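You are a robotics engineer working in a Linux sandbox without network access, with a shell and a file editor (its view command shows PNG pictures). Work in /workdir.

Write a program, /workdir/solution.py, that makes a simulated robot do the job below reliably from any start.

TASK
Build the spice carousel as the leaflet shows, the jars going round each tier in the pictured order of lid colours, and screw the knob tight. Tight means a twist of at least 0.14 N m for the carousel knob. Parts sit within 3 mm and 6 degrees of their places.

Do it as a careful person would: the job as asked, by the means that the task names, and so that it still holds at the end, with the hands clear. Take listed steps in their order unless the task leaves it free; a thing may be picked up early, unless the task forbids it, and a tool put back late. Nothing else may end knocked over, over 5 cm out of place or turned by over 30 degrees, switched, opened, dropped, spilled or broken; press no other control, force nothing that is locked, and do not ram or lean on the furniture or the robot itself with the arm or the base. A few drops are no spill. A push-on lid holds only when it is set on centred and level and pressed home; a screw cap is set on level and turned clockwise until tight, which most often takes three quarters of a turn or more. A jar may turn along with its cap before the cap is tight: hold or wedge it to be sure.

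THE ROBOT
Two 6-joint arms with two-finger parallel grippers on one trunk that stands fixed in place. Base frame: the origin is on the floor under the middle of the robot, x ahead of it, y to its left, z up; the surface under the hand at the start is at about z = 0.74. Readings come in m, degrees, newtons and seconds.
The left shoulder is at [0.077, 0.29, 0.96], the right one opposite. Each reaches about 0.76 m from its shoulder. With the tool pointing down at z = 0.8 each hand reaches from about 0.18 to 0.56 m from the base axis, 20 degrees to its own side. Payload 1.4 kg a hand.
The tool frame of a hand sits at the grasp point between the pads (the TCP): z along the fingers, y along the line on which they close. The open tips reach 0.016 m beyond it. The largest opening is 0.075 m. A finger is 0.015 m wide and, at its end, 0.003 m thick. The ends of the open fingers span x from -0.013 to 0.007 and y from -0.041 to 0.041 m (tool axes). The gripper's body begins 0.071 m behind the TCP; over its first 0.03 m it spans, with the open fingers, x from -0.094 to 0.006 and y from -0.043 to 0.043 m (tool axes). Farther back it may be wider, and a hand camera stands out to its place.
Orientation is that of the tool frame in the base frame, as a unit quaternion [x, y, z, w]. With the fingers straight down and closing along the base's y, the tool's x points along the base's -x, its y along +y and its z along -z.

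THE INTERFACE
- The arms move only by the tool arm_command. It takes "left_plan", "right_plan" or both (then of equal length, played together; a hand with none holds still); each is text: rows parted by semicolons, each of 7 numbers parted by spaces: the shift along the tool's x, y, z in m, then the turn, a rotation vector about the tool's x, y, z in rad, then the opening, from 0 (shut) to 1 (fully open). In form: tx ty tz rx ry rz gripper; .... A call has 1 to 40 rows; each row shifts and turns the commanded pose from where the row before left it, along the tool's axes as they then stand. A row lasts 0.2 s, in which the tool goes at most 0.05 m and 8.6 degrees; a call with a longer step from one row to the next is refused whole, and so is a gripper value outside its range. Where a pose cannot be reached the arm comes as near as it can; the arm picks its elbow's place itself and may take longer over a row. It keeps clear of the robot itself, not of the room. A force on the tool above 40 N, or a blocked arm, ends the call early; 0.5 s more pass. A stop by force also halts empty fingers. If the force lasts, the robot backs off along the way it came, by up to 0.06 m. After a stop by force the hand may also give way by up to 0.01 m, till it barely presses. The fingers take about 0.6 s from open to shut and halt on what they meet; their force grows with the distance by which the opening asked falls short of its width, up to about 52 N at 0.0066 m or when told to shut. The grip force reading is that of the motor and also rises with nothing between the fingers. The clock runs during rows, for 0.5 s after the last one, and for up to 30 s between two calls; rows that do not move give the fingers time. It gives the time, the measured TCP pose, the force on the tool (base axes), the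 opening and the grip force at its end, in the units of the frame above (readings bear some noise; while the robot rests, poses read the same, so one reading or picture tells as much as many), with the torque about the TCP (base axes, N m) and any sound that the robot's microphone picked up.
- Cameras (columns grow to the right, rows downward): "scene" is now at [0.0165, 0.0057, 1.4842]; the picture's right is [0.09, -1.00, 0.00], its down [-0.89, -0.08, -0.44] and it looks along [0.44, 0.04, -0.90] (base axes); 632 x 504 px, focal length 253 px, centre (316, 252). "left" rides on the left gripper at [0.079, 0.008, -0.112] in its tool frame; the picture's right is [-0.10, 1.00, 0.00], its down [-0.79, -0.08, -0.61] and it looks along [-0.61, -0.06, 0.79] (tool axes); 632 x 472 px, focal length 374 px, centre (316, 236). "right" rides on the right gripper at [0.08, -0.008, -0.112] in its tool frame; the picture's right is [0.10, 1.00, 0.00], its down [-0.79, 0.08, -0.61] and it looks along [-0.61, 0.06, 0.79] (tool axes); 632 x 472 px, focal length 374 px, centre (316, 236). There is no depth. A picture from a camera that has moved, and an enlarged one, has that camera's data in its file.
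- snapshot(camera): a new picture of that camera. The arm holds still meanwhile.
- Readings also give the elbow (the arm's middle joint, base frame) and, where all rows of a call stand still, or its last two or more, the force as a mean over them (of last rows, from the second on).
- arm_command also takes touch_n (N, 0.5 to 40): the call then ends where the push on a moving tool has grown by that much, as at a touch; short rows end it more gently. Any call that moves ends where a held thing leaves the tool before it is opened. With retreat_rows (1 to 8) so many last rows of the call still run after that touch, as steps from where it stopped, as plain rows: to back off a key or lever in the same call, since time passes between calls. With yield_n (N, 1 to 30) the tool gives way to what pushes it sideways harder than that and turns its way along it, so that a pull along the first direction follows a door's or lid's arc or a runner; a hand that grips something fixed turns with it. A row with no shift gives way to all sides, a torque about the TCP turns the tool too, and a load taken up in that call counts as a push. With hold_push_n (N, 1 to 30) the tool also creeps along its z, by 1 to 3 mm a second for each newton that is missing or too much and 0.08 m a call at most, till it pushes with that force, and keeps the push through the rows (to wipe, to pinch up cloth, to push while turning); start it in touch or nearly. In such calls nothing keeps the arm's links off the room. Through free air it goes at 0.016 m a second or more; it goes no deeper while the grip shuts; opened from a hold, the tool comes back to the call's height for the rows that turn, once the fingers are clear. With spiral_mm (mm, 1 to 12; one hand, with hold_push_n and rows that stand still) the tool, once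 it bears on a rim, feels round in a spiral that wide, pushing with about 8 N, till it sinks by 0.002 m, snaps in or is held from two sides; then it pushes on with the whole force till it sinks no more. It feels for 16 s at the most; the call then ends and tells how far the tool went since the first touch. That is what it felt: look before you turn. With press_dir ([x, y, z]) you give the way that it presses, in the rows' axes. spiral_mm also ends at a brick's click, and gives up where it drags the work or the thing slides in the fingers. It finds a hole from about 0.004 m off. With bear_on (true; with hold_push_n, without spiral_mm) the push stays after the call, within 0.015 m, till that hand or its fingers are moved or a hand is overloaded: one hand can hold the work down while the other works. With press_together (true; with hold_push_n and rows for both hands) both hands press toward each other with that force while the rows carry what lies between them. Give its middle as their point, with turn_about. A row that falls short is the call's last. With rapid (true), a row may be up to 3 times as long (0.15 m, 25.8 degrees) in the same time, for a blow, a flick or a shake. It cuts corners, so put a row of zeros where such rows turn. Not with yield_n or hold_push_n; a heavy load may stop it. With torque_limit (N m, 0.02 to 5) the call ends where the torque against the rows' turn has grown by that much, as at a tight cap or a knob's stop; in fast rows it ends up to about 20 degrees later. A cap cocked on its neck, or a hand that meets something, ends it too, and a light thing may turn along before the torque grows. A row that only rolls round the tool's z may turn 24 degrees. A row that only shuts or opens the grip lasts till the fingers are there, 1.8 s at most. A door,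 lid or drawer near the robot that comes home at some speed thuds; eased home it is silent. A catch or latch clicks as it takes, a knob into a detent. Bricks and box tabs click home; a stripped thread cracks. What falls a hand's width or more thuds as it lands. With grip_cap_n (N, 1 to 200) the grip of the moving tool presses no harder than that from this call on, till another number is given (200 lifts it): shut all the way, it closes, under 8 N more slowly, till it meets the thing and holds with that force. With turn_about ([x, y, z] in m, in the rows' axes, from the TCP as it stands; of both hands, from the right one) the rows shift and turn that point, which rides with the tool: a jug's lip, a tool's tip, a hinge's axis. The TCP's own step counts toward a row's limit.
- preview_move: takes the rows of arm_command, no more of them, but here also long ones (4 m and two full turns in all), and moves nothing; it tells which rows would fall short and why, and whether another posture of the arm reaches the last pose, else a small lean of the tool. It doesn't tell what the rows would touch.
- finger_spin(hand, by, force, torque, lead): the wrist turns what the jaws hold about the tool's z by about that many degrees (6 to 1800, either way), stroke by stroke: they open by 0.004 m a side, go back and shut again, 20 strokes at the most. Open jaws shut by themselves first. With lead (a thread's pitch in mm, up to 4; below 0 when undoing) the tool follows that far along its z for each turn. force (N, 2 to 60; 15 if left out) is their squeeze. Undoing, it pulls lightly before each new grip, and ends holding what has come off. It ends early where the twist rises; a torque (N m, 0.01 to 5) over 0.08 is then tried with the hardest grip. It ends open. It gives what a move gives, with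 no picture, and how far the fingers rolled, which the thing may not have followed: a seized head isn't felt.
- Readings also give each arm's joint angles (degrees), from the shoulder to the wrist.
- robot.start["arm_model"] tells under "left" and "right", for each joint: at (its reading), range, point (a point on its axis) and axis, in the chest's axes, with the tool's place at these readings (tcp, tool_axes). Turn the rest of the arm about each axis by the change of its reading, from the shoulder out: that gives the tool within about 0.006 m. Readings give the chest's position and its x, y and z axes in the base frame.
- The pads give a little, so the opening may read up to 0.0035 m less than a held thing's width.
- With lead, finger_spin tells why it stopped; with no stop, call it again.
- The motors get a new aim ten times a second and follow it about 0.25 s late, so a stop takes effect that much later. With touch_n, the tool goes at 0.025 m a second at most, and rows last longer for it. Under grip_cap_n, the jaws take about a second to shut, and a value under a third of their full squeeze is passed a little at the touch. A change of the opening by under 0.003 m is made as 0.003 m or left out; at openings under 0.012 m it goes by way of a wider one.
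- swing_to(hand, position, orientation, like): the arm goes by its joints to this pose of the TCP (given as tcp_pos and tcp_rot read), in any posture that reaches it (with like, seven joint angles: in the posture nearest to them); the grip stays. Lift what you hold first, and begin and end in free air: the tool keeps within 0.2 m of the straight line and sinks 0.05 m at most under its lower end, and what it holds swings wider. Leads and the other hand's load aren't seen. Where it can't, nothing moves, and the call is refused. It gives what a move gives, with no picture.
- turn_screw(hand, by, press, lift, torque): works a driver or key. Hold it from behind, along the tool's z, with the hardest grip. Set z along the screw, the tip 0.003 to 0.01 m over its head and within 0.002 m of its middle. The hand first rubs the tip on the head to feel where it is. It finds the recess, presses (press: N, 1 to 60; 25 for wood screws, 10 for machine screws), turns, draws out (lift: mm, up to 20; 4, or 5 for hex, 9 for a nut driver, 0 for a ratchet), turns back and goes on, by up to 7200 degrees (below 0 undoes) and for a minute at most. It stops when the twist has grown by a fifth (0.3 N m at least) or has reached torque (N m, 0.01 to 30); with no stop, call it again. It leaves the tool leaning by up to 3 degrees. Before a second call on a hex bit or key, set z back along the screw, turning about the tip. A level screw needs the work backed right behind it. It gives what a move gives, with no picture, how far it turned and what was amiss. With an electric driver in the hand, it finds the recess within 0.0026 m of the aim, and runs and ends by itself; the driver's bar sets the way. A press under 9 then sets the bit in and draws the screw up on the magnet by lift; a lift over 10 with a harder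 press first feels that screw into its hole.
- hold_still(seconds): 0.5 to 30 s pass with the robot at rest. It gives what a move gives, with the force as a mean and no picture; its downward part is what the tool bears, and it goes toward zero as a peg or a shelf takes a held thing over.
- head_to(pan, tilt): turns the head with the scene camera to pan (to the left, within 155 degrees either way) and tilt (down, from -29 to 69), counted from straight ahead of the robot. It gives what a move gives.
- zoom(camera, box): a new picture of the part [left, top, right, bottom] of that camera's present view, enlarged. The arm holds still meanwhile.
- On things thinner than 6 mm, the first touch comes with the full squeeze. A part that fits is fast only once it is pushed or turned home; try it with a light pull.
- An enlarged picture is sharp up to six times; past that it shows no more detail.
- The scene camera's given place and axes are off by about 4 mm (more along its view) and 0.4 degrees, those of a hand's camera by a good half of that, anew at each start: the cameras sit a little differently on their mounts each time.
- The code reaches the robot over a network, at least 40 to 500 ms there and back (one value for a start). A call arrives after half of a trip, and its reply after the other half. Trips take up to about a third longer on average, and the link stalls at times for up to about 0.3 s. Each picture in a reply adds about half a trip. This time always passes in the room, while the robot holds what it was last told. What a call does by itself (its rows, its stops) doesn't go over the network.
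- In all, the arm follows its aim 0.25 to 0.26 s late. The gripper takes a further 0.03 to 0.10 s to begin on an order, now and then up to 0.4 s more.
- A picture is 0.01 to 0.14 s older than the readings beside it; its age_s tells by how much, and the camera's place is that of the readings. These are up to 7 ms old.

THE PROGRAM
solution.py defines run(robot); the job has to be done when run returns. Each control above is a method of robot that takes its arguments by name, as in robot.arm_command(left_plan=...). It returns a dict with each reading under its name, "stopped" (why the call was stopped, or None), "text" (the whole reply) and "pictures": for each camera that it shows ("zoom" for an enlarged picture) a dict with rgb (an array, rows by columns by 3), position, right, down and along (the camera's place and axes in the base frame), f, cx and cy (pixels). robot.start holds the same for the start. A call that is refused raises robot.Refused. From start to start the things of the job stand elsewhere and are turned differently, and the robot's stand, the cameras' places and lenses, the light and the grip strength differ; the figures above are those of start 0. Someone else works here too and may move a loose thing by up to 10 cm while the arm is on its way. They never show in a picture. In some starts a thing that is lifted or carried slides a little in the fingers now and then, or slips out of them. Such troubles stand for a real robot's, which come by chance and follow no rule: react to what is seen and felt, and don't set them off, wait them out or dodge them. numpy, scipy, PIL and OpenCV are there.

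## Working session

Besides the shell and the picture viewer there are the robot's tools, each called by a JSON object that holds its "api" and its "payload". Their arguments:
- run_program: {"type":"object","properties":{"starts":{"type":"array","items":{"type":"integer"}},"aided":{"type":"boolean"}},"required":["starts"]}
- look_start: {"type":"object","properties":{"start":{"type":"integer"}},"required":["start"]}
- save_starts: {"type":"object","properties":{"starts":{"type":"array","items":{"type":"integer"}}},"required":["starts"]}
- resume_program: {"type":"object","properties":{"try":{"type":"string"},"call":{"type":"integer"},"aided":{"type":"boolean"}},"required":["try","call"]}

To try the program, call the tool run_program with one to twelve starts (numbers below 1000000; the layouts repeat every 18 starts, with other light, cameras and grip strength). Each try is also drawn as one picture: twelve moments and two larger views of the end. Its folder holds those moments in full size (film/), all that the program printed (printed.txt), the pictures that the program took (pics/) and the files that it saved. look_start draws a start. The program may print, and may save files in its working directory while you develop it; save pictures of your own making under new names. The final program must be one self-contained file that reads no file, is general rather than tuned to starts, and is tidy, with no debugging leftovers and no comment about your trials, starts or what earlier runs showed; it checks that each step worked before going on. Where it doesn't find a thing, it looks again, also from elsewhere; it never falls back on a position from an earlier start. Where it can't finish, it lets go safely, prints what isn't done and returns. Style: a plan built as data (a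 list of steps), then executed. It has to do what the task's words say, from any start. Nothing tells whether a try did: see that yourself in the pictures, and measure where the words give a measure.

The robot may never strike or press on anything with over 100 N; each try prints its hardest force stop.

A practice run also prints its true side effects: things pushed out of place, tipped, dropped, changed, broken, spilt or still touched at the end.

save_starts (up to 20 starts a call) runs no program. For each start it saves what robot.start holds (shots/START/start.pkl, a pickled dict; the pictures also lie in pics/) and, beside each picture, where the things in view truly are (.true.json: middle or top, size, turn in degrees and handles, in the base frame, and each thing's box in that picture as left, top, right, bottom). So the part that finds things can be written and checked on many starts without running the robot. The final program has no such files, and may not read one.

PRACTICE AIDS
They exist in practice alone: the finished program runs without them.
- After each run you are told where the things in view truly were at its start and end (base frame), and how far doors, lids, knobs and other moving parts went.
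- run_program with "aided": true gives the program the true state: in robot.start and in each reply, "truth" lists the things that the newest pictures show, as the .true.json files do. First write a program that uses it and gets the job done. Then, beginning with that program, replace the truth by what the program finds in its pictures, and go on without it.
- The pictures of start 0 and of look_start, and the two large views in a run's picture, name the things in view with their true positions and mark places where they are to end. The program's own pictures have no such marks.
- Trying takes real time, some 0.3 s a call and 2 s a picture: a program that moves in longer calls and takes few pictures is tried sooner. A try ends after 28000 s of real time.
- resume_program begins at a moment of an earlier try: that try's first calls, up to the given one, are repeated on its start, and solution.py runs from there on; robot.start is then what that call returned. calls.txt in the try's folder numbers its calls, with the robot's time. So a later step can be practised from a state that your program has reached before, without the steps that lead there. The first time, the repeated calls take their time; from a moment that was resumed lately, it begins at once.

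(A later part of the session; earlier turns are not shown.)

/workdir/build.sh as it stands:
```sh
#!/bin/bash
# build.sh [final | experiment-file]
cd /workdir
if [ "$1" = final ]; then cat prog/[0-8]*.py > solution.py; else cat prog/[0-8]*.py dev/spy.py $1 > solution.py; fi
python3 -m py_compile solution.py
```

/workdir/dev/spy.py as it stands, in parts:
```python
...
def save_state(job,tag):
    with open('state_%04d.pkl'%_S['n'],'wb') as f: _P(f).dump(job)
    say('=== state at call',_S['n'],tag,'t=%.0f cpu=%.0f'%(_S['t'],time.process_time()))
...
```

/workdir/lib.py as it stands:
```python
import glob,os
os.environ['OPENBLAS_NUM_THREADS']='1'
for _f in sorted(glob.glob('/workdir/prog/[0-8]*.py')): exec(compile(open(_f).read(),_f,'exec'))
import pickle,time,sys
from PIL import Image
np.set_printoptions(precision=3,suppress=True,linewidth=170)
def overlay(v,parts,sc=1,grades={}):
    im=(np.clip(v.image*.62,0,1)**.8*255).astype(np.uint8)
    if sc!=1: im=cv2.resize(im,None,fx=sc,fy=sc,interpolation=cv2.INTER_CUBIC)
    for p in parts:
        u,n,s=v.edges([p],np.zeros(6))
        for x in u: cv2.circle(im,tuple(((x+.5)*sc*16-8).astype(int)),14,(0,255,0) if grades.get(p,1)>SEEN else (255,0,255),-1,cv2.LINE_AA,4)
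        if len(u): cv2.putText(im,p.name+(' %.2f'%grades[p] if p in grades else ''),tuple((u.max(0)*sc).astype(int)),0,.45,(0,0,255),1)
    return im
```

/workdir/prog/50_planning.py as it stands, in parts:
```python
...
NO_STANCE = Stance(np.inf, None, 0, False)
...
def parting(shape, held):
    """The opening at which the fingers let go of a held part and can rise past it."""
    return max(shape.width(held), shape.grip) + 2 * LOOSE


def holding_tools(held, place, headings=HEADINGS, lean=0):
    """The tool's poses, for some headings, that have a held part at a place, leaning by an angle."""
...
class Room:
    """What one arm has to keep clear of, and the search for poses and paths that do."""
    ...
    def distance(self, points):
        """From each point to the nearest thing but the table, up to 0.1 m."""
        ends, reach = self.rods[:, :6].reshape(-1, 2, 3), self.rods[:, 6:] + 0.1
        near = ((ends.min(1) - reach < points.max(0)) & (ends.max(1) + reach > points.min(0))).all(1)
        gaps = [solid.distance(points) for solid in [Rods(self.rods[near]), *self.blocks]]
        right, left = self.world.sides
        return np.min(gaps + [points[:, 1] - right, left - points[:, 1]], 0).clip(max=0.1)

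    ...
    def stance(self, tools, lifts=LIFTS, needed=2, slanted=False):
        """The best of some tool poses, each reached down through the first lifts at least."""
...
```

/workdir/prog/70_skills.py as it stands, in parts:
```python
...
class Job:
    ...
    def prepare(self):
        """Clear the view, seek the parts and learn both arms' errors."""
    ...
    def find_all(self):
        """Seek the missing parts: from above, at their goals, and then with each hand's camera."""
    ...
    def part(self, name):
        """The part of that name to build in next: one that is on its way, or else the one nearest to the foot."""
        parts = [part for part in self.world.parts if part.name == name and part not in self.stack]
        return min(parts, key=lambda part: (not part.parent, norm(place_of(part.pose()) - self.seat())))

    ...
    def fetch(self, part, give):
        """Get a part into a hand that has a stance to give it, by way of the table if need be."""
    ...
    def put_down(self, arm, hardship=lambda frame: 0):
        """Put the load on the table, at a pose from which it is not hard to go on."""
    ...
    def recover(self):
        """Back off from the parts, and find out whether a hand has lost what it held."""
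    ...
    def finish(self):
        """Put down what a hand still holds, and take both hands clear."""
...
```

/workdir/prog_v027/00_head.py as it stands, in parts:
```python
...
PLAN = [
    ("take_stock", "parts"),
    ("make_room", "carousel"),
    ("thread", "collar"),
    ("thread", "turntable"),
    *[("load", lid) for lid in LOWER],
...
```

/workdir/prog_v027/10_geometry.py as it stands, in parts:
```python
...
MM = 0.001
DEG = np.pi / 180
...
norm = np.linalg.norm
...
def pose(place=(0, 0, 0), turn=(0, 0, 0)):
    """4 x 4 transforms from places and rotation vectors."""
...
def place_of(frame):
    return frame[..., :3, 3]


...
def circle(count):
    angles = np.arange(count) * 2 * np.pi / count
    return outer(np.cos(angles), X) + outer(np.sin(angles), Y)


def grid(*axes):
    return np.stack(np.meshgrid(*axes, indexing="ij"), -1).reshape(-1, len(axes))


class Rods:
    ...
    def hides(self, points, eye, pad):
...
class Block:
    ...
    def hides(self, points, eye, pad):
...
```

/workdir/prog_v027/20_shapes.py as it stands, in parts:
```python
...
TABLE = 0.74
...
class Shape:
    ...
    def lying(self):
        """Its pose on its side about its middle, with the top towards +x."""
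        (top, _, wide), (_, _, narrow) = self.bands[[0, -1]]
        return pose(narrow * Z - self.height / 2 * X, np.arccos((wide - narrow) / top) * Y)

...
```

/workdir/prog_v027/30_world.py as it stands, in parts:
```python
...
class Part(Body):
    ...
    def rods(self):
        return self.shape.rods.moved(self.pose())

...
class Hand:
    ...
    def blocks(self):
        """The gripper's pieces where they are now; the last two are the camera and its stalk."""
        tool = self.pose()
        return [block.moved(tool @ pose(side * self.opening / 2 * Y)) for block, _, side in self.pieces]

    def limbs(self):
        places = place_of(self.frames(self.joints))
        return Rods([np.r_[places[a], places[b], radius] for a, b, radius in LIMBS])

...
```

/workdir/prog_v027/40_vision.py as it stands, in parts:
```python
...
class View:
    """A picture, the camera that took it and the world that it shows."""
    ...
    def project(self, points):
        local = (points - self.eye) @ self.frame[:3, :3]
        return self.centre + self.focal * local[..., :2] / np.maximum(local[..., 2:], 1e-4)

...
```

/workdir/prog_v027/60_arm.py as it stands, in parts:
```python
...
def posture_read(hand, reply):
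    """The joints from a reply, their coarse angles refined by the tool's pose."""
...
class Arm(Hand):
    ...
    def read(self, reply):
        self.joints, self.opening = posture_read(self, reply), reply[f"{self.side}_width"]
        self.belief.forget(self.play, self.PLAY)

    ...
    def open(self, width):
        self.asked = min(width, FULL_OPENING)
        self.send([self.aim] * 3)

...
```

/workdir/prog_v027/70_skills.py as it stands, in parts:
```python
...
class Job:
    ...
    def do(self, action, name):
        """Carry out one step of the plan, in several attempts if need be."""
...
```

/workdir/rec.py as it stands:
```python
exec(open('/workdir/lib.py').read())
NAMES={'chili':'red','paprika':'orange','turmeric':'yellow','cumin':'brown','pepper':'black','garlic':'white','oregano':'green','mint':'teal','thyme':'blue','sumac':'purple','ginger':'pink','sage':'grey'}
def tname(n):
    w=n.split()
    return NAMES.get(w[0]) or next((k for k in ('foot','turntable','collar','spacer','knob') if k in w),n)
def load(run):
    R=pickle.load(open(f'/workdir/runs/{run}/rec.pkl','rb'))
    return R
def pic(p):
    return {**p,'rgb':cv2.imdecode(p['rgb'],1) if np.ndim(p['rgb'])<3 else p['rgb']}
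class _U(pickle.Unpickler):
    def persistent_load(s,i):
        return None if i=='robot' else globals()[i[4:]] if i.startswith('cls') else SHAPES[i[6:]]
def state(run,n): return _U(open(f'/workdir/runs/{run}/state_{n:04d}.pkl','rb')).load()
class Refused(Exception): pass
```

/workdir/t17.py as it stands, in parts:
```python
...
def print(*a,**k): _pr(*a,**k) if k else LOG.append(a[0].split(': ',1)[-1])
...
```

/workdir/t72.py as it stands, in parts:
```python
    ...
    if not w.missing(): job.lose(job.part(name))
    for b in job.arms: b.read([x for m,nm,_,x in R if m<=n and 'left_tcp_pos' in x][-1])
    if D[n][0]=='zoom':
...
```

```bash
cd /workdir && cat > dev/x10.py <<'EOF'
def lay(job,part,angles,r):
    w=job.world;lying=part.shape.lying()
    for ang in angles:
        out=np.array([np.cos(ang*DEG),np.sin(ang*DEG),0]);spot=place_of(w.foot.pose())*(1,1,0)+(TABLE+lying[2,3])*Z+r*out
        if w.rods(but=[part,w.foot]).distance(spot[None])[0]<.05: continue
        def give(arm,held):
            room=Room(w,arm,parting(part.shape,held),but=[part,w.foot])
            tools=holding_tools(held,spot,np.arange(0,360,3)*DEG,np.arccos(lying[2,2]))
            tools=tools[abs((tools@held)[:,:3,2]@out)<.04]
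            return room.stance(tools) if len(tools) and abs(held[1,2])<.7 else NO_STANCE
        try: arm,stance=job.fetch(part,give)
        except Trouble as e: print('lay',part.name,ang,e);job.recover();job.find_all();continue
        job.table_stances=lambda *a:iter([stance])
        try: job.put_down(arm)
        except Trouble as e: print('lay',e)
        del job.table_stances
        print('laid',part.name,ang);return
def experiment(robot):
    job=Job(robot);job.prepare();job.do(*PLAN[0]);job.do(*PLAN[1])
    R=np.random.default_rng(int(abs(robot.start['left_tcp_pos'][0])*1e4))
    for name,angles,r in (('grey',[60,75,90,110],.104),('pink',[240,270,300,285],.104),('knob',[130,225,315,45],.094)):
        job.find_all();lay(job,job.part(name),R.permutation(angles),r)
    save_state(job,'laid')
    for step in PLAN[2:4]+PLAN[11:15]+PLAN[16:18]:
        try: job.do(*step)
        except Trouble as e: print(step,e)
    job.finish()
EOF
./build.sh dev/x10.py
```

```text
(no output)
```

{"api": "run_program", "payload": {"starts": [0,5], "aided": true}}

```text
start 0: the program ran to its end; ended at 971 s after 481 calls; force stops 0; side effects: none; picture: runs/028_start0/film.png
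truly, at the start (base frame, m): carousel foot middle [0.38, -0.02, 0.834], turned -90.0 degrees; jar turntable middle [0.374, 0.418, 0.76], turned 56.0 degrees; brass collar middle [0.242, 0.02, 0.746], turned 66.0 degrees; jar turntable middle [0.371, -0.383, 0.76], turned -89.0 degrees; brass collar middle [0.329, -0.216, 0.746], turned -115.0 degrees; spacer tube middle [0.307, -0.131, 0.765], turned 77.0 degrees; chili jar middle [0.462, 0.107, 0.774], turned -83.0 degrees; paprika jar middle [0.402, -0.195, 0.774], turned -13.0 degrees; turmeric jar middle [0.203, 0.199, 0.774], turned -167.0 degrees; cumin jar middle [0.252, -0.238, 0.774], turned 90.0 degrees; pepper jar middle [0.549, -0.243, 0.774], turned 37.0 degrees; garlic jar middle [0.387, 0.234, 0.774], turned -83.0 degrees; oregano jar middle [0.5, -0.166, 0.774], turned 14.0 degrees; mint jar middle [0.528, 0.042, 0.774], turned -103.0 degrees; thyme jar middle [0.542, -0.022, 0.774], turned -164.0 degrees; sumac jar middle [0.308, 0.185, 0.774], turned 95.0 degrees
truly, at the end (base frame, m): carousel foot middle [0.38, -0.02, 0.834], turned -90.0 degrees; jar turntable middle [0.38, -0.02, 0.88], turned -6.0 degrees; jar turntable middle [0.38, -0.02, 0.79], turned -32.0 degrees; brass collar middle [0.38, -0.02, 0.906], turned -126.0 degrees; chili jar middle [0.462, 0.107, 0.774], turned -83.0 degrees; paprika jar middle [0.402, -0.195, 0.774], turned -13.0 degrees; turmeric jar middle [0.203, 0.199, 0.774], turned -167.0 degrees; cumin jar middle [0.252, -0.238, 0.774], turned 90.0 degrees; pepper jar middle [0.549, -0.243, 0.774], turned 37.0 degrees; garlic jar middle [0.387, 0.235, 0.774], turned -82.0 degrees; oregano jar middle [0.5, -0.166, 0.774], turned 14.0 degrees; mint jar middle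 [0.528, 0.042, 0.774], turned -103.0 degrees; thyme jar middle [0.542, -0.022, 0.774], turned -164.0 degrees; sumac jar middle [0.381, 0.398, 0.774], turned -150.0 degrees; ginger jar middle [0.332, 0.014, 0.898], turned -37.0 degrees; sage jar middle [0.328, -0.042, 0.898], turned 170.0 degrees
lay pink 300 the left arm was stopped: stopped in row 11 (left hand): the held thing left the tool; the commanded pose is now the measured one
laid pink 285
laid knob 130
thread collar: things around the collar part have been moved
thread collar: the right arm was stopped: stopped in row 6 (right hand): the held thing left the tool; the commanded pose is now the measured one
thread knob: things around the knob part have been moved
thread knob: things around the knob part have been moved
thread knob: things around the knob part have been moved
thread knob: things around the knob part have been moved
thread knob: things around the knob part have been moved
thread knob: things around the knob part have been moved
thread knob: things around the knob part have been moved
thread knob: things around the knob part have been moved
('thread', 'knob') 8 attempts failed
calls 481 t 971.0 cpu 193

start 5: the program ran to its end; ended at 1966 s after 1122 calls; force stops 0; side effects: none; picture: runs/028_start5/film.png
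truly, at the start (base frame, m): carousel foot middle [0.416, 0.042, 0.834], turned -94.0 degrees; jar turntable middle [0.43, 0.39, 0.76], turned -90.0 degrees; brass collar middle [0.269, 0.121, 0.746], turned -101.0 degrees; jar turntable middle [0.398, -0.421, 0.76], turned 146.0 degrees; brass collar middle [0.376, 0.177, 0.746], turned 70.0 degrees; spacer tube middle [0.27, 0.302, 0.765], turned -108.0 degrees; chili jar middle [0.294, 0.387, 0.774], turned -166.0 degrees; paprika jar middle [0.521, -0.116, 0.774], turned -142.0 degrees; turmeric jar middle [0.416, -0.11, 0.774], turned -176.0 degrees; cumin jar middle [0.511, -0.199, 0.774], turned 129.0 degrees; pepper jar middle [0.578, -0.308, 0.774], turned 95.0 degrees; garlic jar middle [0.588, 0.237, 0.774], turned 60.0 degrees; oregano jar middle [0.259, -0.214, 0.774], turned -27.0 degrees; mint jar middle [0.453, 0.206, 0.774], turned -1.0 degrees; thyme jar middle [0.261, 0.047, 0.774], turned -10.0 degrees; sumac jar middle [0.286, 0.244, 0.774], turned -11.0 degrees
truly, at the end (base frame, m): jar turntable middle [0.416, 0.043, 0.79], turned -149.0 degrees; brass collar middle [0.416, 0.042, 0.906], turned -31.0 degrees; jar turntable middle [0.416, 0.042, 0.88], turned -150.0 degrees; chili jar middle [0.385, 0.361, 0.774], turned -147.0 degrees; paprika jar middle [0.521, -0.116, 0.774], turned -142.0 degrees; turmeric jar middle [0.416, -0.11, 0.774], turned -176.0 degrees; cumin jar middle [0.511, -0.199, 0.774], turned 129.0 degrees; pepper jar middle [0.578, -0.308, 0.774], turned 95.0 degrees; garlic jar middle [0.588, 0.237, 0.774], turned 60.0 degrees; oregano jar middle [0.259, -0.214, 0.774], turned -27.0 degrees; mint jar middle [0.453, 0.206, 0.774], turned -1.0 degrees; thyme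 jar middle [0.261, 0.047, 0.774], turned -10.0 degrees; sumac jar middle [0.369, 0.197, 0.774], turned -12.0 degrees; ginger jar middle [0.224, 0.604, 0.76], turned 149.0 degrees; sage jar middle [0.388, -0.006, 0.898], turned -19.0 degrees; carousel knob middle [0.416, 0.042, 0.95], turned 27.0 degrees
lay grey 60 no grip brings the grey part to its place
lay pink 300 things around the pink part have been moved
lay pink 240 no grip brings the pink part to its place
lay knob 315 no grip brings the knob part to its place
lay knob 45 things around the knob part have been moved
lay knob 130 the right arm was stopped: stopped in row 9 (right hand): the held thing left the tool; the commanded pose is now the measured one
load pink: the left arm was stopped: stopped in row 11 (left hand): the held thing left the tool; the commanded pose is now the measured one
load pink: there is no grip on the pink part
load pink: not found: pink
load pink: there is no grip on the pink part
load pink: not found: pink
load pink: not found: pink
load pink: not found: pink
LEANT 1098 the left forearm leant on something, up to 17 N
LEANT 1100 the left forearm leant on something, up to 13 N
LEANT 1101 the left forearm leant on something, up to 20 N
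LEANT 1103 the left forearm leant on something, up to 13 N
LEANT 1104 the left forearm leant on something, up to 26 N
LEANT 1106 the left forearm leant on something, up to 16 N
LEANT 1107 the left forearm leant on something, up to 25 N
LEANT 1109 the left forearm leant on something, up to 15 N
LEANT 1110 the left forearm leant on something, up to 26 N
LEANT 1112 the left forearm leant on something, up to 16 N
LEANT 1113 the left forearm leant on something, up to 26 N
LEANT 1115 the left forearm leant on something, up to 15 N
LEANT 1116 the left forearm leant on something, up to 26 N
LEANT 1118 the left forearm leant on something, up to 15 N
LEANT 1119 the left forearm leant on something, up to 19 N
load pink: the hand does not come to its place
('load', 'pink') 8 attempts failed
LEANT 1120 the left forearm leant on something, up to 15 N
calls 1122 t 1965.7 cpu 249
```

```bash
cd /workdir && grep -n "state at\|PRINT" runs/028_start0/dev.txt | cut -c1-130 | tail -22; awk '/state at call.*knob/{f=1} f' runs/028_start0/dev.txt | head -30 | cut -c1-260
```

```text
183:PRINT laid knob 130
184:=== state at call 114 laid t=225 cpu=38
185:=== state at call 114 ('thread', 'collar') t=225 cpu=38
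195:PRINT thread collar: things around the collar part have been moved
251:=== state at call 154 ('thread', 'turntable') t=296 cpu=47
298:=== state at call 185 ('thread', 'spacer') t=345 cpu=52
339:=== state at call 206 ('thread', 'turntable') t=386 cpu=56
383:=== state at call 229 ('thread', 'collar') t=430 cpu=58
402:PRINT thread collar: the right arm was stopped: stopped in row 6 (right hand): the held thing left the tool; the commanded pos
452:=== state at call 273 ('thread', 'knob') t=501 cpu=65
505:PRINT thread knob: things around the knob part have been moved
523:PRINT thread knob: things around the knob part have been moved
541:PRINT thread knob: things around the knob part have been moved
558:PRINT thread knob: things around the knob part have been moved
575:PRINT thread knob: things around the knob part have been moved
593:PRINT thread knob: things around the knob part have been moved
611:PRINT thread knob: things around the knob part have been moved
629:PRINT thread knob: things around the knob part have been moved
630:PRINT ('thread', 'knob') 8 attempts failed
631:=== state at call 411 ('load', 'grey') t=829 cpu=179
685:=== state at call 447 ('load', 'pink') t=892 cpu=186
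747:PRINT calls 481 t 971.0 cpu 193
=== state at call 273 ('thread', 'knob') t=501 cpu=65
   choice purple left cost 0.12 tilt 15 head -101 lift 90 slant 0 at [297.15 184.96 739.97]
#274 520.4s arm_command {'right_plan': 23} F[1.7, -0.4, 0.9] T[0.01, 0.04, 0.01] w35.9 g0 
      follow right q [-49.9  -11.97  12.18  -8.03  -0.13   0.11] err [ 0.1   0.03  0.18 -0.03 -0.13  0.11] mm [-0.37  0.25 -0.84] fric [1.21 1.01 0.96 1.09 0.9  1.13]
#275 521.3s swing_to {'hand': 'right'} F[-0.7, -0.2, 0.3] T[0.02, 0.03, -0.03] w35.9 g0 
#276 527.8s arm_command {'left_plan': 29} F[-1.3, 0.7, -0.7] T[-0.01, -0.02, 0.01] w55.6 g0 
      follow left q [-23.8    2.81  32.03 -34.76 -15.31 -74.39] err [-0.29 -0.49  0.64 -0.2  -0.34  0.19] mm [-3.17 -1.21 -0.49] fric [1.1  1.03 0.91 1.05 0.88 1.1 ]
#277 528.7s swing_to {'hand': 'left'} F[-1.3, 0.0, -1.0] T[-0.03, 0.01, 0.04] w55.6 g0 
#278 view left: turntable 0.97 turntable 0.92 yellow 0.87 purple 0.95 grey 0.96 knob 0.99 red 0.94 foot 1.00 brown 1.00 | missing []
      belief-truth foot [-0.13 -0.6  -0.09] tilt 0.0/0 [0.38, -0.02, 0.834] -90.0 purple [-0.14 -0.63 -0.03] tilt 0.0/0 [0.297, 0.186, 0.774] 99.0
#279 view scene: turntable 0.99 turntable 0.99 grey 0.92 knob 0.99 yellow 0.95 red 0.96 purple 0.94 collar 1.00 | missing []
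      belief-truth foot [-0.06 -0.53 -0.09] tilt 0.0/0 [0.38, -0.02, 0.834] -90.0 purple [-0.1  -0.79 -0.03] tilt 0.0/0 [0.297, 0.186, 0.774] 99.0
#280 532.7s arm_command {'left_plan': 12} F[-0.6, 0.1, -1.5] T[-0.03, -0.04, -0.02] w55.6 g0 
      follow left q [-23.37  14.08  42.68 -56.59 -14.95 -74.9 ] err [ 0.06 -0.12  0.26 -0.08 -0.12 -0.36] mm [-0.85  0.32 -0.3 ] fric [1.1  1.05 0.87 1.04 0.88 1.1 ]
#281 view left: turntable 0.97 purple 0.94 yellow 0.92 grey 0.95 white 0.89 foot 0.89 green 1.00 red 1.00 | missing []
      belief-truth foot [-0.04 -0.59 -0.08] tilt 0.0/0 [0.38, -0.02, 0.834] -90.0 purple [-0.05 -0.67 -0.04] tilt 0.0/0 [0.297, 0.186, 0.774] 99.0
#282 535.4s arm_command {'left_plan': 5, 'grip_cap_n': 30} F[-1.6, -0.1, 0.0] T[0.03, 0.01, 0.0] w38.9 g31 
#283 538.5s arm_command {'left_plan': 12} F[-0.2, 1.4, -1.7] T[0.01, -0.05, 0.02] w38.9 g31 
      follow left q [-23.18   3.19  31.63 -34.4  -14.96 -74.99] err [ 0.09  0.09 -0.07  0.19  0.01  0.01] mm [-0.3   0.63 -0.05] fric [1.1  1.06 0.86 1.   0.88 1.1 ]
#284 view left: turntable 0.98 turntable 0.93 purple 0.98 yellow 0.89 knob 0.98 red 0.97 foot 1.00 black 1.00 brown 1.00 | missing []
      belief-truth foot [-0.09 -0.61 -0.08] tilt 0.0/0 [0.38, -0.02, 0.834] -90.0 purple [0.19 0.23 0.2 ] tilt 0.2/0 [0.296, 0.186, 0.863] 99.0
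   bring cost 0.00 tilt 15 head 10 lift 90 to [380.   396.68 740.  ]
#285 view scene: yellow 0.99 purple 1.00 | missing []
      belief-truth foot [-0.1  -0.62 -0.08] tilt 0.0/0 [0.38, -0.02, 0.834] -90.0 purple [ 0.07 -0.22 -0.36] tilt 0.2/0 [0.296, 0.186, 0.863] 99.0
#286 544.6s arm_command {'left_plan': 23} F[-1.0, -0.8, -1.6] T[0.02, -0.03, 0.0] w38.9 g31 
      follow left q [ 16.74  15.2   18.19 -44.82  -1.89  -4.41] err [-0.13  0.03  0.2  -0.1   0.    0.05] mm [-0.48 -1.   -0.99] fric [1.14 1.06 0.89 0.99 0.88 1.09]
#287 545.5s swing_to {'hand': 'left'} F[-0.5, -0.4, -2.8] T[0.01, 0.0, 0.0] w38.9 g31 
#288 view left: purple 0.96 white 0.92 | missing []
      belief-truth foot [-0.1  -0.62 -0.08] tilt 0.0/0 [0.38, -0.02, 0.834] -90.0 purple [-0.2  -1.76  0.08] tilt 0.3/0 [0.379, 0.397, 0.863] -150.0
#289 548.6s arm_command {'left_plan': 11} F[1.9, 0.0, -1.6] T[-0.03, 0.02, -0.02] w38.9 g30 
```

```bash
cd /workdir && grep -n "#109[0-9]\|#110[0-1]" -A1 runs/028_start5/dev.txt | cut -c1-240 | head -40; grep -n "choice pink" runs/028_start5/dev.txt | tail -2; ls runs/028_start5/film
```

```text
1907:#1090 1899.6s arm_command {'left_plan': 17, 'rapid': True} F[1.6, 0.0, -1.5] T[0.03, 0.0, 0.03] w74.9 g0 
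1908-      settle left err [-0.    0.08 -0.23  0.1   0.07  0.06] mm [ 1.02  0.2  -0.05] bias [ 0.01  0.06 -0.08  0.2   0.02  0.01]
1909:#1091 view left: pink 0.76 | missing []
1910-      belief-truth foot [0.44 3.02 0.37] tilt 0.1/0 [0.416, 0.042, 0.834] -94.0
--
1912:#1092 1901.2s swing_to {'hand': 'left'} F[2.4, 0.2, -2.4] T[0.03, 0.03, 0.02] w74.9 g0 
1913:#1093 1905.2s arm_command {'left_plan': 17, 'rapid': True} F[0.2, 0.5, -0.5] T[-0.02, 0.02, 0.05] w74.9 g0 
1914-      settle left err [ 0.03 -0.06  0.23 -0.18 -0.11 -0.09] mm [-0.85 -0.2  -0.26] bias [ 0.02  0.03  0.03  0.11 -0.03 -0.04]
1915:#1094 view left: pink 0.82 | missing []
1916-      belief-truth foot [0.44 3.02 0.37] tilt 0.1/0 [0.416, 0.042, 0.834] -94.0
--
1918:#1095 1906.5s swing_to {'hand': 'left'} F[1.2, -0.1, -0.6] T[-0.01, -0.01, 0.01] w74.9 g0 
1919:#1096 1910.6s arm_command {'left_plan': 17, 'rapid': True} F[1.1, 0.1, -0.9] T[-0.01, 0.01, 0.02] w74.9 g0 
1920-      settle left err [ 0.04 -0.    0.09 -0.01  0.02 -0.07] mm [-0.58  0.17  0.05] bias [ 0.04  0.03  0.08  0.11 -0.02 -0.07]
1921:#1097 view left: pink 0.69 | missing []
1922-      belief-truth foot [0.44 3.02 0.37] tilt 0.1/0 [0.416, 0.042, 0.834] -94.0
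--
1925:#1098 1918.5s arm_command {'left_plan': 33, 'rapid': True} F[0.2, -0.9, 4.9] T[-0.03, 0.04, -0.02] w74.9 g0 
1926-      settle left err [-0.23 -3.1  -1.16  0.1   0.1   0.02] mm [17.79  1.03  3.9 ] bias [ 0.04  0.03  0.08  0.11 -0.02 -0.07]
1927:#1099 view left: pink 0.80 | missing []
1928-      belief-truth foot [0.44 3.02 0.37] tilt 0.1/0 [0.416, 0.042, 0.834] -94.0
--
1931:#1100 1920.2s swing_to {'hand': 'left'} F[-0.4, -0.4, 5.0] T[0.0, -0.02, -0.04] w74.9 g0 
1932-PRINT LEANT 1101 the left forearm leant on something, up to 20 N
1933:#1101 1924.2s arm_command {'left_plan': 17, 'rapid': True} F[-0.2, -0.3, 4.5] T[-0.01, -0.03, -0.01] w74.9 g0 
1934-      settle left err [-0.33 -2.94 -1.67  0.13 -0.02 -0.01] mm [20.75  0.72  2.98] bias [-0.12 -0.39 -0.2   0.17 -0.04 -0.08]
1495:   choice pink left cost 0.03 tilt -5 head 17 lift 90 slant 0 at [260.86 469.86 759.02]
1880:   choice pink left cost 1.86 tilt -40 head -1 lift 90 slant 1 at [168.68 342.56 759.  ]
00_0s.png
01_59s.png
02_121s.png
03_197s.png
04_310s.png
05_480s.png
06_665s.png
07_911s.png
08_1126s.png
09_1393s.png
10_1630s.png
11_1966s.png
```

```bash
cd /workdir && sed -n '1495,1890p' runs/028_start5/dev.txt | grep -n "search found\|PRINT\|choice" | cut -c1-200 | uniq -f2 | head -40; python3 - <<'EOF'
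exec(open('rec.py').read())
R=load('028_start5');last=None
for n,name,k,r in R:
    for t in r.get('truth') or []:
        if 'ginger' in t['name'] and n>850 and (last is None or norm(np.array(t['centre'])-last)>.004): last=np.array(t['centre']);print(n,t['centre'],t['yaw'])
for n,name,k,r in R:
    if n in(1096,1098,1101): print(n,r['left_joint angles'],r['left_elbow'],r['left_tcp_pos'])
EOF
ls runs/028_start5/ov_109*
```

```text
1:   choice pink left cost 0.03 tilt -5 head 17 lift 90 slant 0 at [260.86 469.86 759.02]
16:PRINT load pink: the left arm was stopped: stopped in row 11 (left hand): the held thing left the tool; the commanded pose is now the measured one
25:#854 search found [] missing ['pink']
49:#866 search found [('pink', [208.0, 578.0], 'lying')] missing []
50:PRINT load pink: there is no grip on the pink part
56:#876 search found [] missing ['pink']
120:PRINT load pink: not found: pink
126:#918 search found [] missing ['pink']
150:#930 search found [('pink', [207.0, 578.0], 'lying')] missing []
151:PRINT load pink: there is no grip on the pink part
157:#940 search found [] missing ['pink']
215:PRINT load pink: not found: pink
221:#979 search found [] missing ['pink']
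273:PRINT load pink: not found: pink
279:#1015 search found [] missing ['pink']
331:PRINT load pink: not found: pink
337:#1051 search found [] missing ['pink']
349:#1057 search found [('pink', [169.0, 343.0], 'lying')] missing []
350:   choice red left cost 0.05 tilt 10 head -9 lift 90 slant 0 at [293.56 390.38 740.  ]
386:   choice pink left cost 1.86 tilt -40 head -1 lift 90 slant 1 at [168.68 342.56 759.  ]
1096 [-4.1, 38.6, 0.0, 122.9, 58.2, 94.5, -7.3] [0.244, 0.313, 1.1659] [0.1911, 0.3282, 0.7968]
1098 [-4.2, 39.0, 0.0, 127.9, 48.3, 95.0, -7.4] [0.246, 0.314, 1.1651] [0.1846, 0.3294, 0.7701]
1101 [-4.2, 39.0, 0.0, 128.0, 48.2, 94.9, -7.5] [0.2461, 0.314, 1.1651] [0.1848, 0.3293, 0.7696]
runs/028_start5/ov_1091.jpg
runs/028_start5/ov_1094.jpg
runs/028_start5/ov_1097.jpg
runs/028_start5/ov_1099.jpg
```

```bash
cd /workdir && sed -n '492,506p' runs/028_start0/dev.txt | cut -c1-220
```

```text
   choice knob right cost 2.49 tilt -10 head -232 lift 90 slant 0 at [319.8   48.69 751.73]
#295 570.5s arm_command {'left_plan': 14} F[0.1, -0.1, -0.2] T[0.02, -0.02, 0.0] w47.0 g0 
      follow left q [ 49.91 -11.79  11.84  -7.91   0.09   0.05] err [-0.09  0.21 -0.16  0.09  0.09  0.05] mm [0.32 0.26 0.03] fric [1.17 1.05 0.92 1.   0.86 1.09]
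#296 571.3s swing_to {'hand': 'left'} F[0.0, 0.6, 0.2] T[0.02, 0.0, 0.01] w47.0 g0 
#297 580.5s arm_command {'right_plan': 40} F[-1.8, -0.7, 0.7] T[0.03, 0.06, -0.06] w74.0 g0 
#298 581.5s arm_command {'right_plan': 2} F[-1.2, -1.7, -2.2] T[0.02, 0.02, 0.01] w74.0 g0 
      follow right q [ 60.    55.57 -36.4  -15.38  -5.58  67.5 ] err [-0.05  0.25  0.29  0.04  0.13  0.1 ] mm [-0.88 -1.71 -3.15] fric [1.21 0.99 0.96 1.1  0.93 1.11]
#299 582.4s swing_to {'hand': 'right'} F[0.0, -0.8, 0.4] T[0.0, -0.01, 0.01] w74.0 g0 
#300 view right: turntable 0.92 grey 0.91 red 0.88 white 0.86 | missing []
      belief-truth foot [-0.1  -0.61 -0.08] tilt 0.0/0 [0.38, -0.02, 0.834] -90.0
#301 view scene: yellow 0.98 green 0.04 grey 0.87 turntable 0.07 | missing ['green']
      belief-truth foot [-0.1  -0.61 -0.08] tilt 0.0/0 [0.38, -0.02, 0.834] -90.0
#301 search found [] missing ['green']
PRINT thread knob: things around the knob part have been moved
#302 592.9s arm_command {'right_plan': 40} F[2.3, -2.8, 3.0] T[0.05, 0.07, 0.05] w74.0 g0 
```

```bash
cd /workdir && python3 - <<'EOF'
import cv2,numpy as np
fs=['runs/028_start0/ov_0301.jpg','runs/028_start5/ov_1099.jpg','runs/028_start5/ov_0866s.jpg','runs/028_start5/film/11_1966s.png']
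ims=[cv2.resize(cv2.imread(f),(632,480)) for f in fs]
cv2.imwrite('pics/m1.png',np.vstack([np.hstack(ims[:2]),np.hstack(ims[2:])]))
EOF
```

```text
(no output)
```

View /workdir/pics/m1.png

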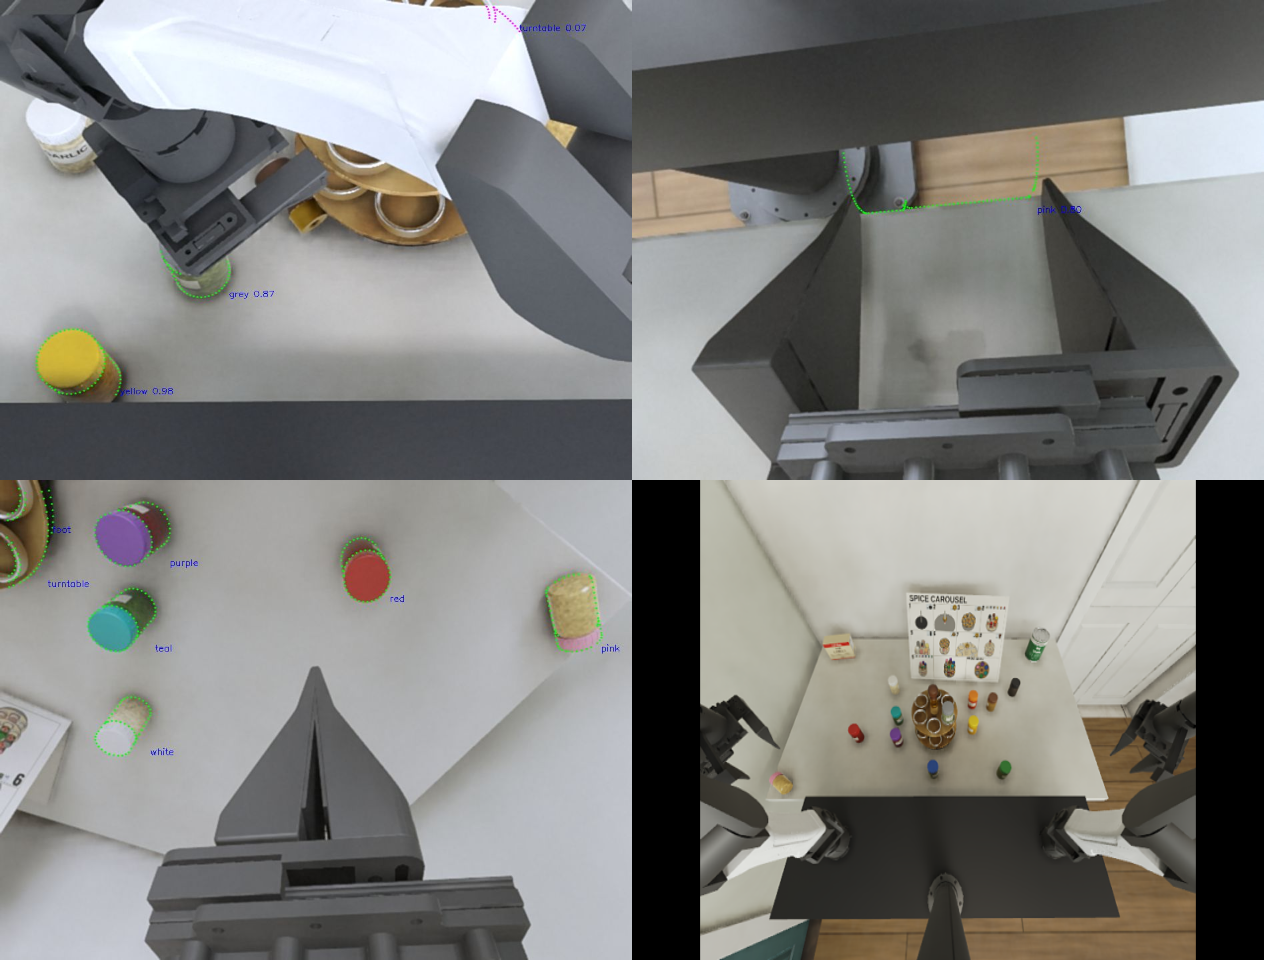

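```bash
cd /workdir && grep -n "def shows" -A22 prog/40_vision.py; grep -n "limbs()\|WORKSPACE" prog/*.py | cut -c1-190; sed -n 1,157p prog/45_scene.py
```

```text
73:    def shows(self, points, ignored=None):
74-        """Which points lie in the picture with nothing in front of them."""
75-        pixels = self.project(points)
76-        shown = ((pixels > 6) & (pixels < np.array(self.image.shape[1::-1]) - 7)).all(1)
77-        if shown.any():
78-            for solid in self.screens + [self.world.rods(but=[ignored])]:
79-                shown[shown] = ~solid.hides(points[shown], self.eye, 2 * MM)
80-        return shown
81-
82-    def edges(self, parts, twist):
83-        """The outlines in view of parts that twist about the first one: pixels, normals, slopes."""
84-        pivot = twisted(parts[0].pose(), twist)
85-        outlines = [part.outline(self, pivot @ inverse(parts[0].pose()) @ part.pose()) for part in parts]
86-        points, tangents = map(np.vstack, zip(*outlines))
87-        pixels = self.project(points)
88-        normals = (self.project(points + 0.1 * MM * tangents) - pixels)[:, ::-1] * (1, -1)
89-        normals /= norm(normals, axis=1, keepdims=True) + 1e-12
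90-        depth = (points - self.eye) @ self.frame[:3, 2]
91-        slope = np.c_[self.focal * normals, -(normals * (pixels - self.centre)).sum(1)] / depth[:, None]
92-        slope = slope @ self.frame[:3, :3].T
93-        return pixels, normals, np.c_[slope, np.cross(points - place_of(pivot), slope)]
94-
95-    def across(self, pixels, normals, reach):
prog/40_vision.py:4:WORKSPACE = ((0.14, 0.80), (-0.64, 0.64))
prog/40_vision.py:51:        table = grid(*[np.arange(*span, 0.015) for span in WORKSPACE], (TABLE,))
prog/40_vision.py:256:    xs, ys = (np.arange(*span, CELL) for span in WORKSPACE)
prog/40_vision.py:282:    return [(scores[tuple(top)], np.r_[np.array(WORKSPACE)[:, 0] + CELL * top, TABLE]) for top in tops]
prog/45_scene.py:42:            solids += hand.blocks()[:-2] if camera.parent is hand else hand.blocks() + [hand.limbs()]
prog/70_skills.py:68:        top = round(self.whole.project(grid(WORKSPACE[0], (0,), (TABLE,)))[:, 1].mean()) - height

SLIDE = spread((5, 0.2, 5), (1, 9, 1))  # of a part that gives in the fingers
WORTH = 0.3  # the least that a find has to be worth, from 0 to 1


class World:
    """The parts, the cameras and the arms as they are believed to be."""

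    def __init__(self):
        self.belief, self.random = Belief(), np.random.default_rng(0)
        self.hands, self.leaflet = [], []
        self.sides = -ROOM, ROOM  # walls may stand beyond these
        self.unrest = 0  # chance in the choice of poses, so that a second attempt differs from the first
        self.bar = WORTH  # it is lowered while searches come to nothing
        names = ["foot"] + [name for action, name in PLAN if action in ("thread", "load")]
        self.parts = [Part(self.belief, name) for name in names]
        self.foot = self.parts[0]

    def known(self):
        return [part for part in self.parts if part.known]

    def missing(self):
        return [part for part in self.parts if not part.known]

    def resting(self):
        return [part for part in self.known() if part.parent not in self.hands]

    def loose(self):
        return [part for part in self.parts[1:] if not part.parent]

    def riders(self, tier):
        return [part for part in self.parts if part.parent is tier]

    def rods(self, but=()):
        rows = [part.rods().rows for part in self.known() if part not in but]
        return Rods(np.vstack(rows) if rows else [])

    def screens(self, camera):
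        """All but the parts that can stand in a camera's way."""
        solids = [PLATE, *self.leaflet]
        for hand in self.hands:
            solids += hand.blocks()[:-2] if camera.parent is hand else hand.blocks() + [hand.limbs()]
        return solids

    def is_free(self, part, frame, gap=-4 * MM):
        """Whether there is room on the table for a part at a pose."""
        middle = carry(frame, part.shape.middle)
        gaps = [norm((other.middle() - middle)[0, :2]) - other.shape.radius
                for other in self.known() if other is not part and not other.parent]
        gaps += [board.distance(middle)[0] for board in self.leaflet]
        return min(gaps, default=1) - part.shape.radius > gap

    def check(self, view):
        """Refine the belief by all that a view shows. Returns the grades of the parts in view.

        A loose part that has gone from its place counts as missing from then on.
        """
        grades = {}
        for part in sorted(self.known(), key=view.count, reverse=True):
            fit = view.fit([part])
            if fit and fit.grade < SURE:
                fit = self.refit(view, part, fit)
            if fit:
                grades[part] = fit.grade
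                if fit.grade > SEEN:
                    view.accept(fit)
                elif fit.grade < LOST and fit.count > 25 and not part.parent and part is not self.foot:
                    part.known = False
        return grades

    def check_from_hand(self, view):
        """The same for a hand's view. If it fits poorly, try whether the arm is not where it is believed to be."""
        start, offers = self.state(), []
        for steps in ([], [view.align], [view.align_colours, view.align]):
            self.restore(*start, view)
            if steps:
                view.camera.parent.unlearn()
            for step in steps:
                step()
            grades = self.check(view)
            rated = [(grade, view.count(part) + 1) for part, grade in grades.items() if part.parent not in self.hands]
            worth = sum(grade * count for grade, count in rated) / sum(count for _, count in rated) if rated else 1
            offers.append((worth - 0.06 * bool(steps), grades, self.state()))
            if worth > SURE:
                break
        _, grades, state = max(offers, key=lambda offer: offer[0])
        self.restore(*state, view)
        return grades

    def state(self):
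        return self.belief.mean.copy(), self.belief.cov.copy(), self.known()

    def restore(self, mean, cov, known, view):
        self.belief.mean, self.belief.cov = mean.copy(), cov.copy()
        for part in self.parts:
            part.known = part in known
        view.refresh()

    def refit(self, view, part, fit):
        """A better fit, if a part has slid in the fingers or has been pushed or spun."""
        parts = [part]
        if part.parent in self.hands:
            deviations = SLIDE
        elif not part.parent and not view.camera.parent:
            deviations = spread((5, 5, 0), (0, 0, 0 if part is self.foot else 8))
        elif part.name == "turntable" and part.parent and fit.count > 60:
            deviations, parts = spread(0, (1, 1, 10)), [part, *self.riders(part)]
        else:
            return fit
        cov, narrow = self.belief.cov.copy(), view.fit(parts) or fit
        part.loosen(deviations)
        wide = view.fit(parts, widest=30)
        if wide and wide.grade > max(narrow.grade + 0.08, SEEN if part.parent else SURE):
            return wide
        self.belief.cov = cov
        return fit

    def search(self, view):
        """Look for the missing parts all over a view, whether they stand or lie."""
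        for shape in sorted(SHAPES.values(), key=lambda shape: -shape.radius):
            parts = [part for part in self.missing() if part.shape is shape]
            if not parts:
                continue
            frames = [frame for frame in view.standing_spots(shape, parts) if self.is_free(parts[0], frame)]
            for part in parts:
                frames += islice((frame for frame in view.lying_spots(part) if self.is_free(part, frame)
                                  and view.shows(carry(frame, shape.middle)).all()), 12)
            self.match(view, parts, frames)

    def match(self, view, parts, frames):
        """Deal some like parts out to the poses that look most like them."""
        shape, spots = parts[0].shape, []
        offers = [self.rate(view, parts, frame) for frame in frames]
        for worths, frame in sorted(offers, key=lambda offer: -offer[0].max()):
            apart = [norm(carry(frame, shape.middle) - carry(other, shape.middle)) for _, other in spots]
            if worths.max() > self.bar and min(apart, default=1) > 1.8 * shape.radius:
                spots.append((worths, frame))
        table = np.reshape([worths for worths, _ in spots], (-1, len(parts)))
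        for i, j in zip(*linear_sum_assignment(table, maximize=True)):
            parts[j].attach(None, spots[i][1], ON_TABLE)
            fit = view.fit([parts[j]], widest=2)
            if table[i, j] > self.bar and fit and fit.grade > SEEN:
                parts[j].known = True
                view.accept(fit)

    def rate(self, view, parts, frame):
        """How much the picture near a pose looks like each of some like parts, and the pose that fits best."""
        parts[0].attach(None, frame, ON_TABLE)
        fit = view.fit(parts[:1], widest=4 * MM * view.focal / norm(place_of(frame) - view.eye))
        if not fit or fit.grade < SEEN:
            return np.zeros(len(parts)), frame
        ray = place_of(fit.frame) - view.eye
        place = view.eye + ray * (frame[2, 3] - view.eye[2]) / ray[2]
        frame = twisted(frame, np.r_[place - place_of(frame), turn_of(fit.frame @ inverse(frame)) * Z])
        sureness = (fit.grade - 4 / fit.count) ** 3  # a short outline fits by chance more easily
        odds = [1 if frame[2, 2] > 0.7 or part.apt_to_lie else 0.6 for part in parts]
        return sureness * np.multiply(odds, [view.resemblance(part, fit.frame) for part in parts]), frame
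```

```bash
cd /workdir && cat > t77.py <<'EOF'
exec(open('rec.py').read())
def show(run,st,call):
    R=load(run);job=state(run,st);w=job.world
    r=[x for x in R if x[0]==call][0][3]
    for a in job.arms: a.joints=posture_read(a,r)
    v=View(w,job.scene,pic(list(r['pictures'].values())[0]));im=pic(list(r['pictures'].values())[0])['rgb'][...,::-1].copy()
    pts=grid(np.arange(.1,.8,.006),np.arange(-.6,.6,.006),(.76,))
    hid=np.zeros(len(pts),bool)
    for h in w.hands:
        for s in h.blocks()+[h.limbs()]: hid|=s.hides(pts,v.eye,2*MM)
    for u in v.project(pts[hid]): cv2.circle(im,tuple(u.astype(int)),1,(0,0,255),-1)
    return im
ims=[show(*a) for a in [('028_start0',273,301),('028_start0',273,279)]]
cv2.imwrite('pics/m1.png',np.hstack(ims))
EOF
python3 t77.py
```

```text
Traceback (most recent call last):
  File "/workdir/t77.py", line 13, in <module>
    ims=[show(*a) for a in [('028_start0',273,301),('028_start0',273,279)]]
         ~~~~^^^^
  File "/workdir/t77.py", line 5, in show
    for a in job.arms: a.joints=posture_read(a,r)
                                ~~~~~~~~~~~~^^^^^
  File "/workdir/prog/60_arm.py", line 6, in posture_read
    swing, shoulder, _, elbow, pitch, bend, roll = reply[f"{hand.side}_joint angles"]
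                                                   ~~~~~^^^^^^^^^^^^^^^^^^^^^^^^^^^^^
KeyError: 'left_joint angles'
```

View /workdir/pics/m1.png

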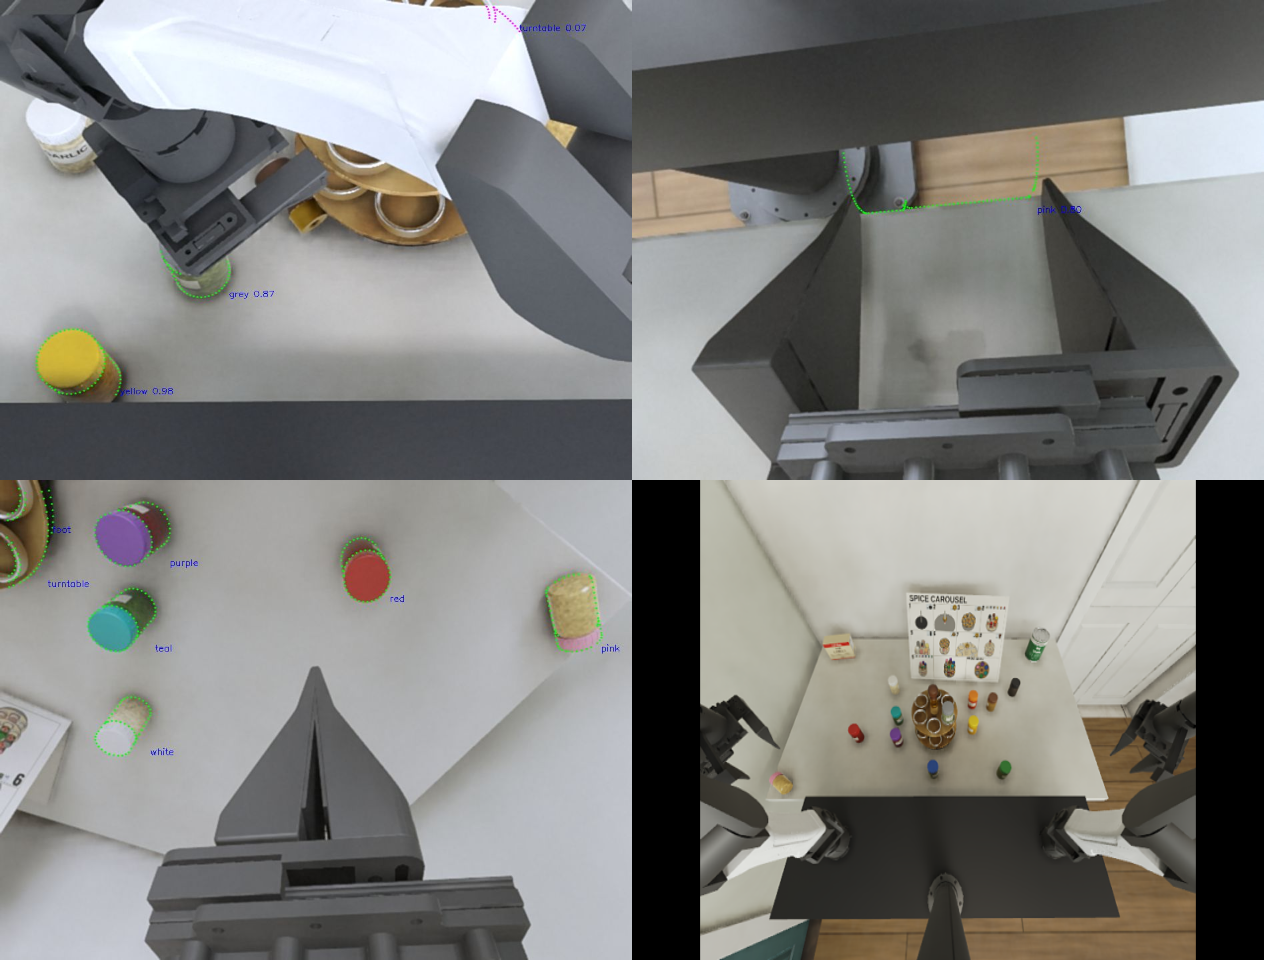

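```bash
cd /workdir && python3 - <<'EOF'
s=open('t77.py').read()
s=s.replace("for a in job.arms: a.joints=posture_read(a,r)","q=[x[3] for x in R if x[0]<=call and 'left_joint angles' in x[3]][-1]\n    for a in job.arms: a.joints=posture_read(a,q)")
open('t77.py','w').write(s)
EOF
python3 t77.py && echo ok
```

```text
ok
```

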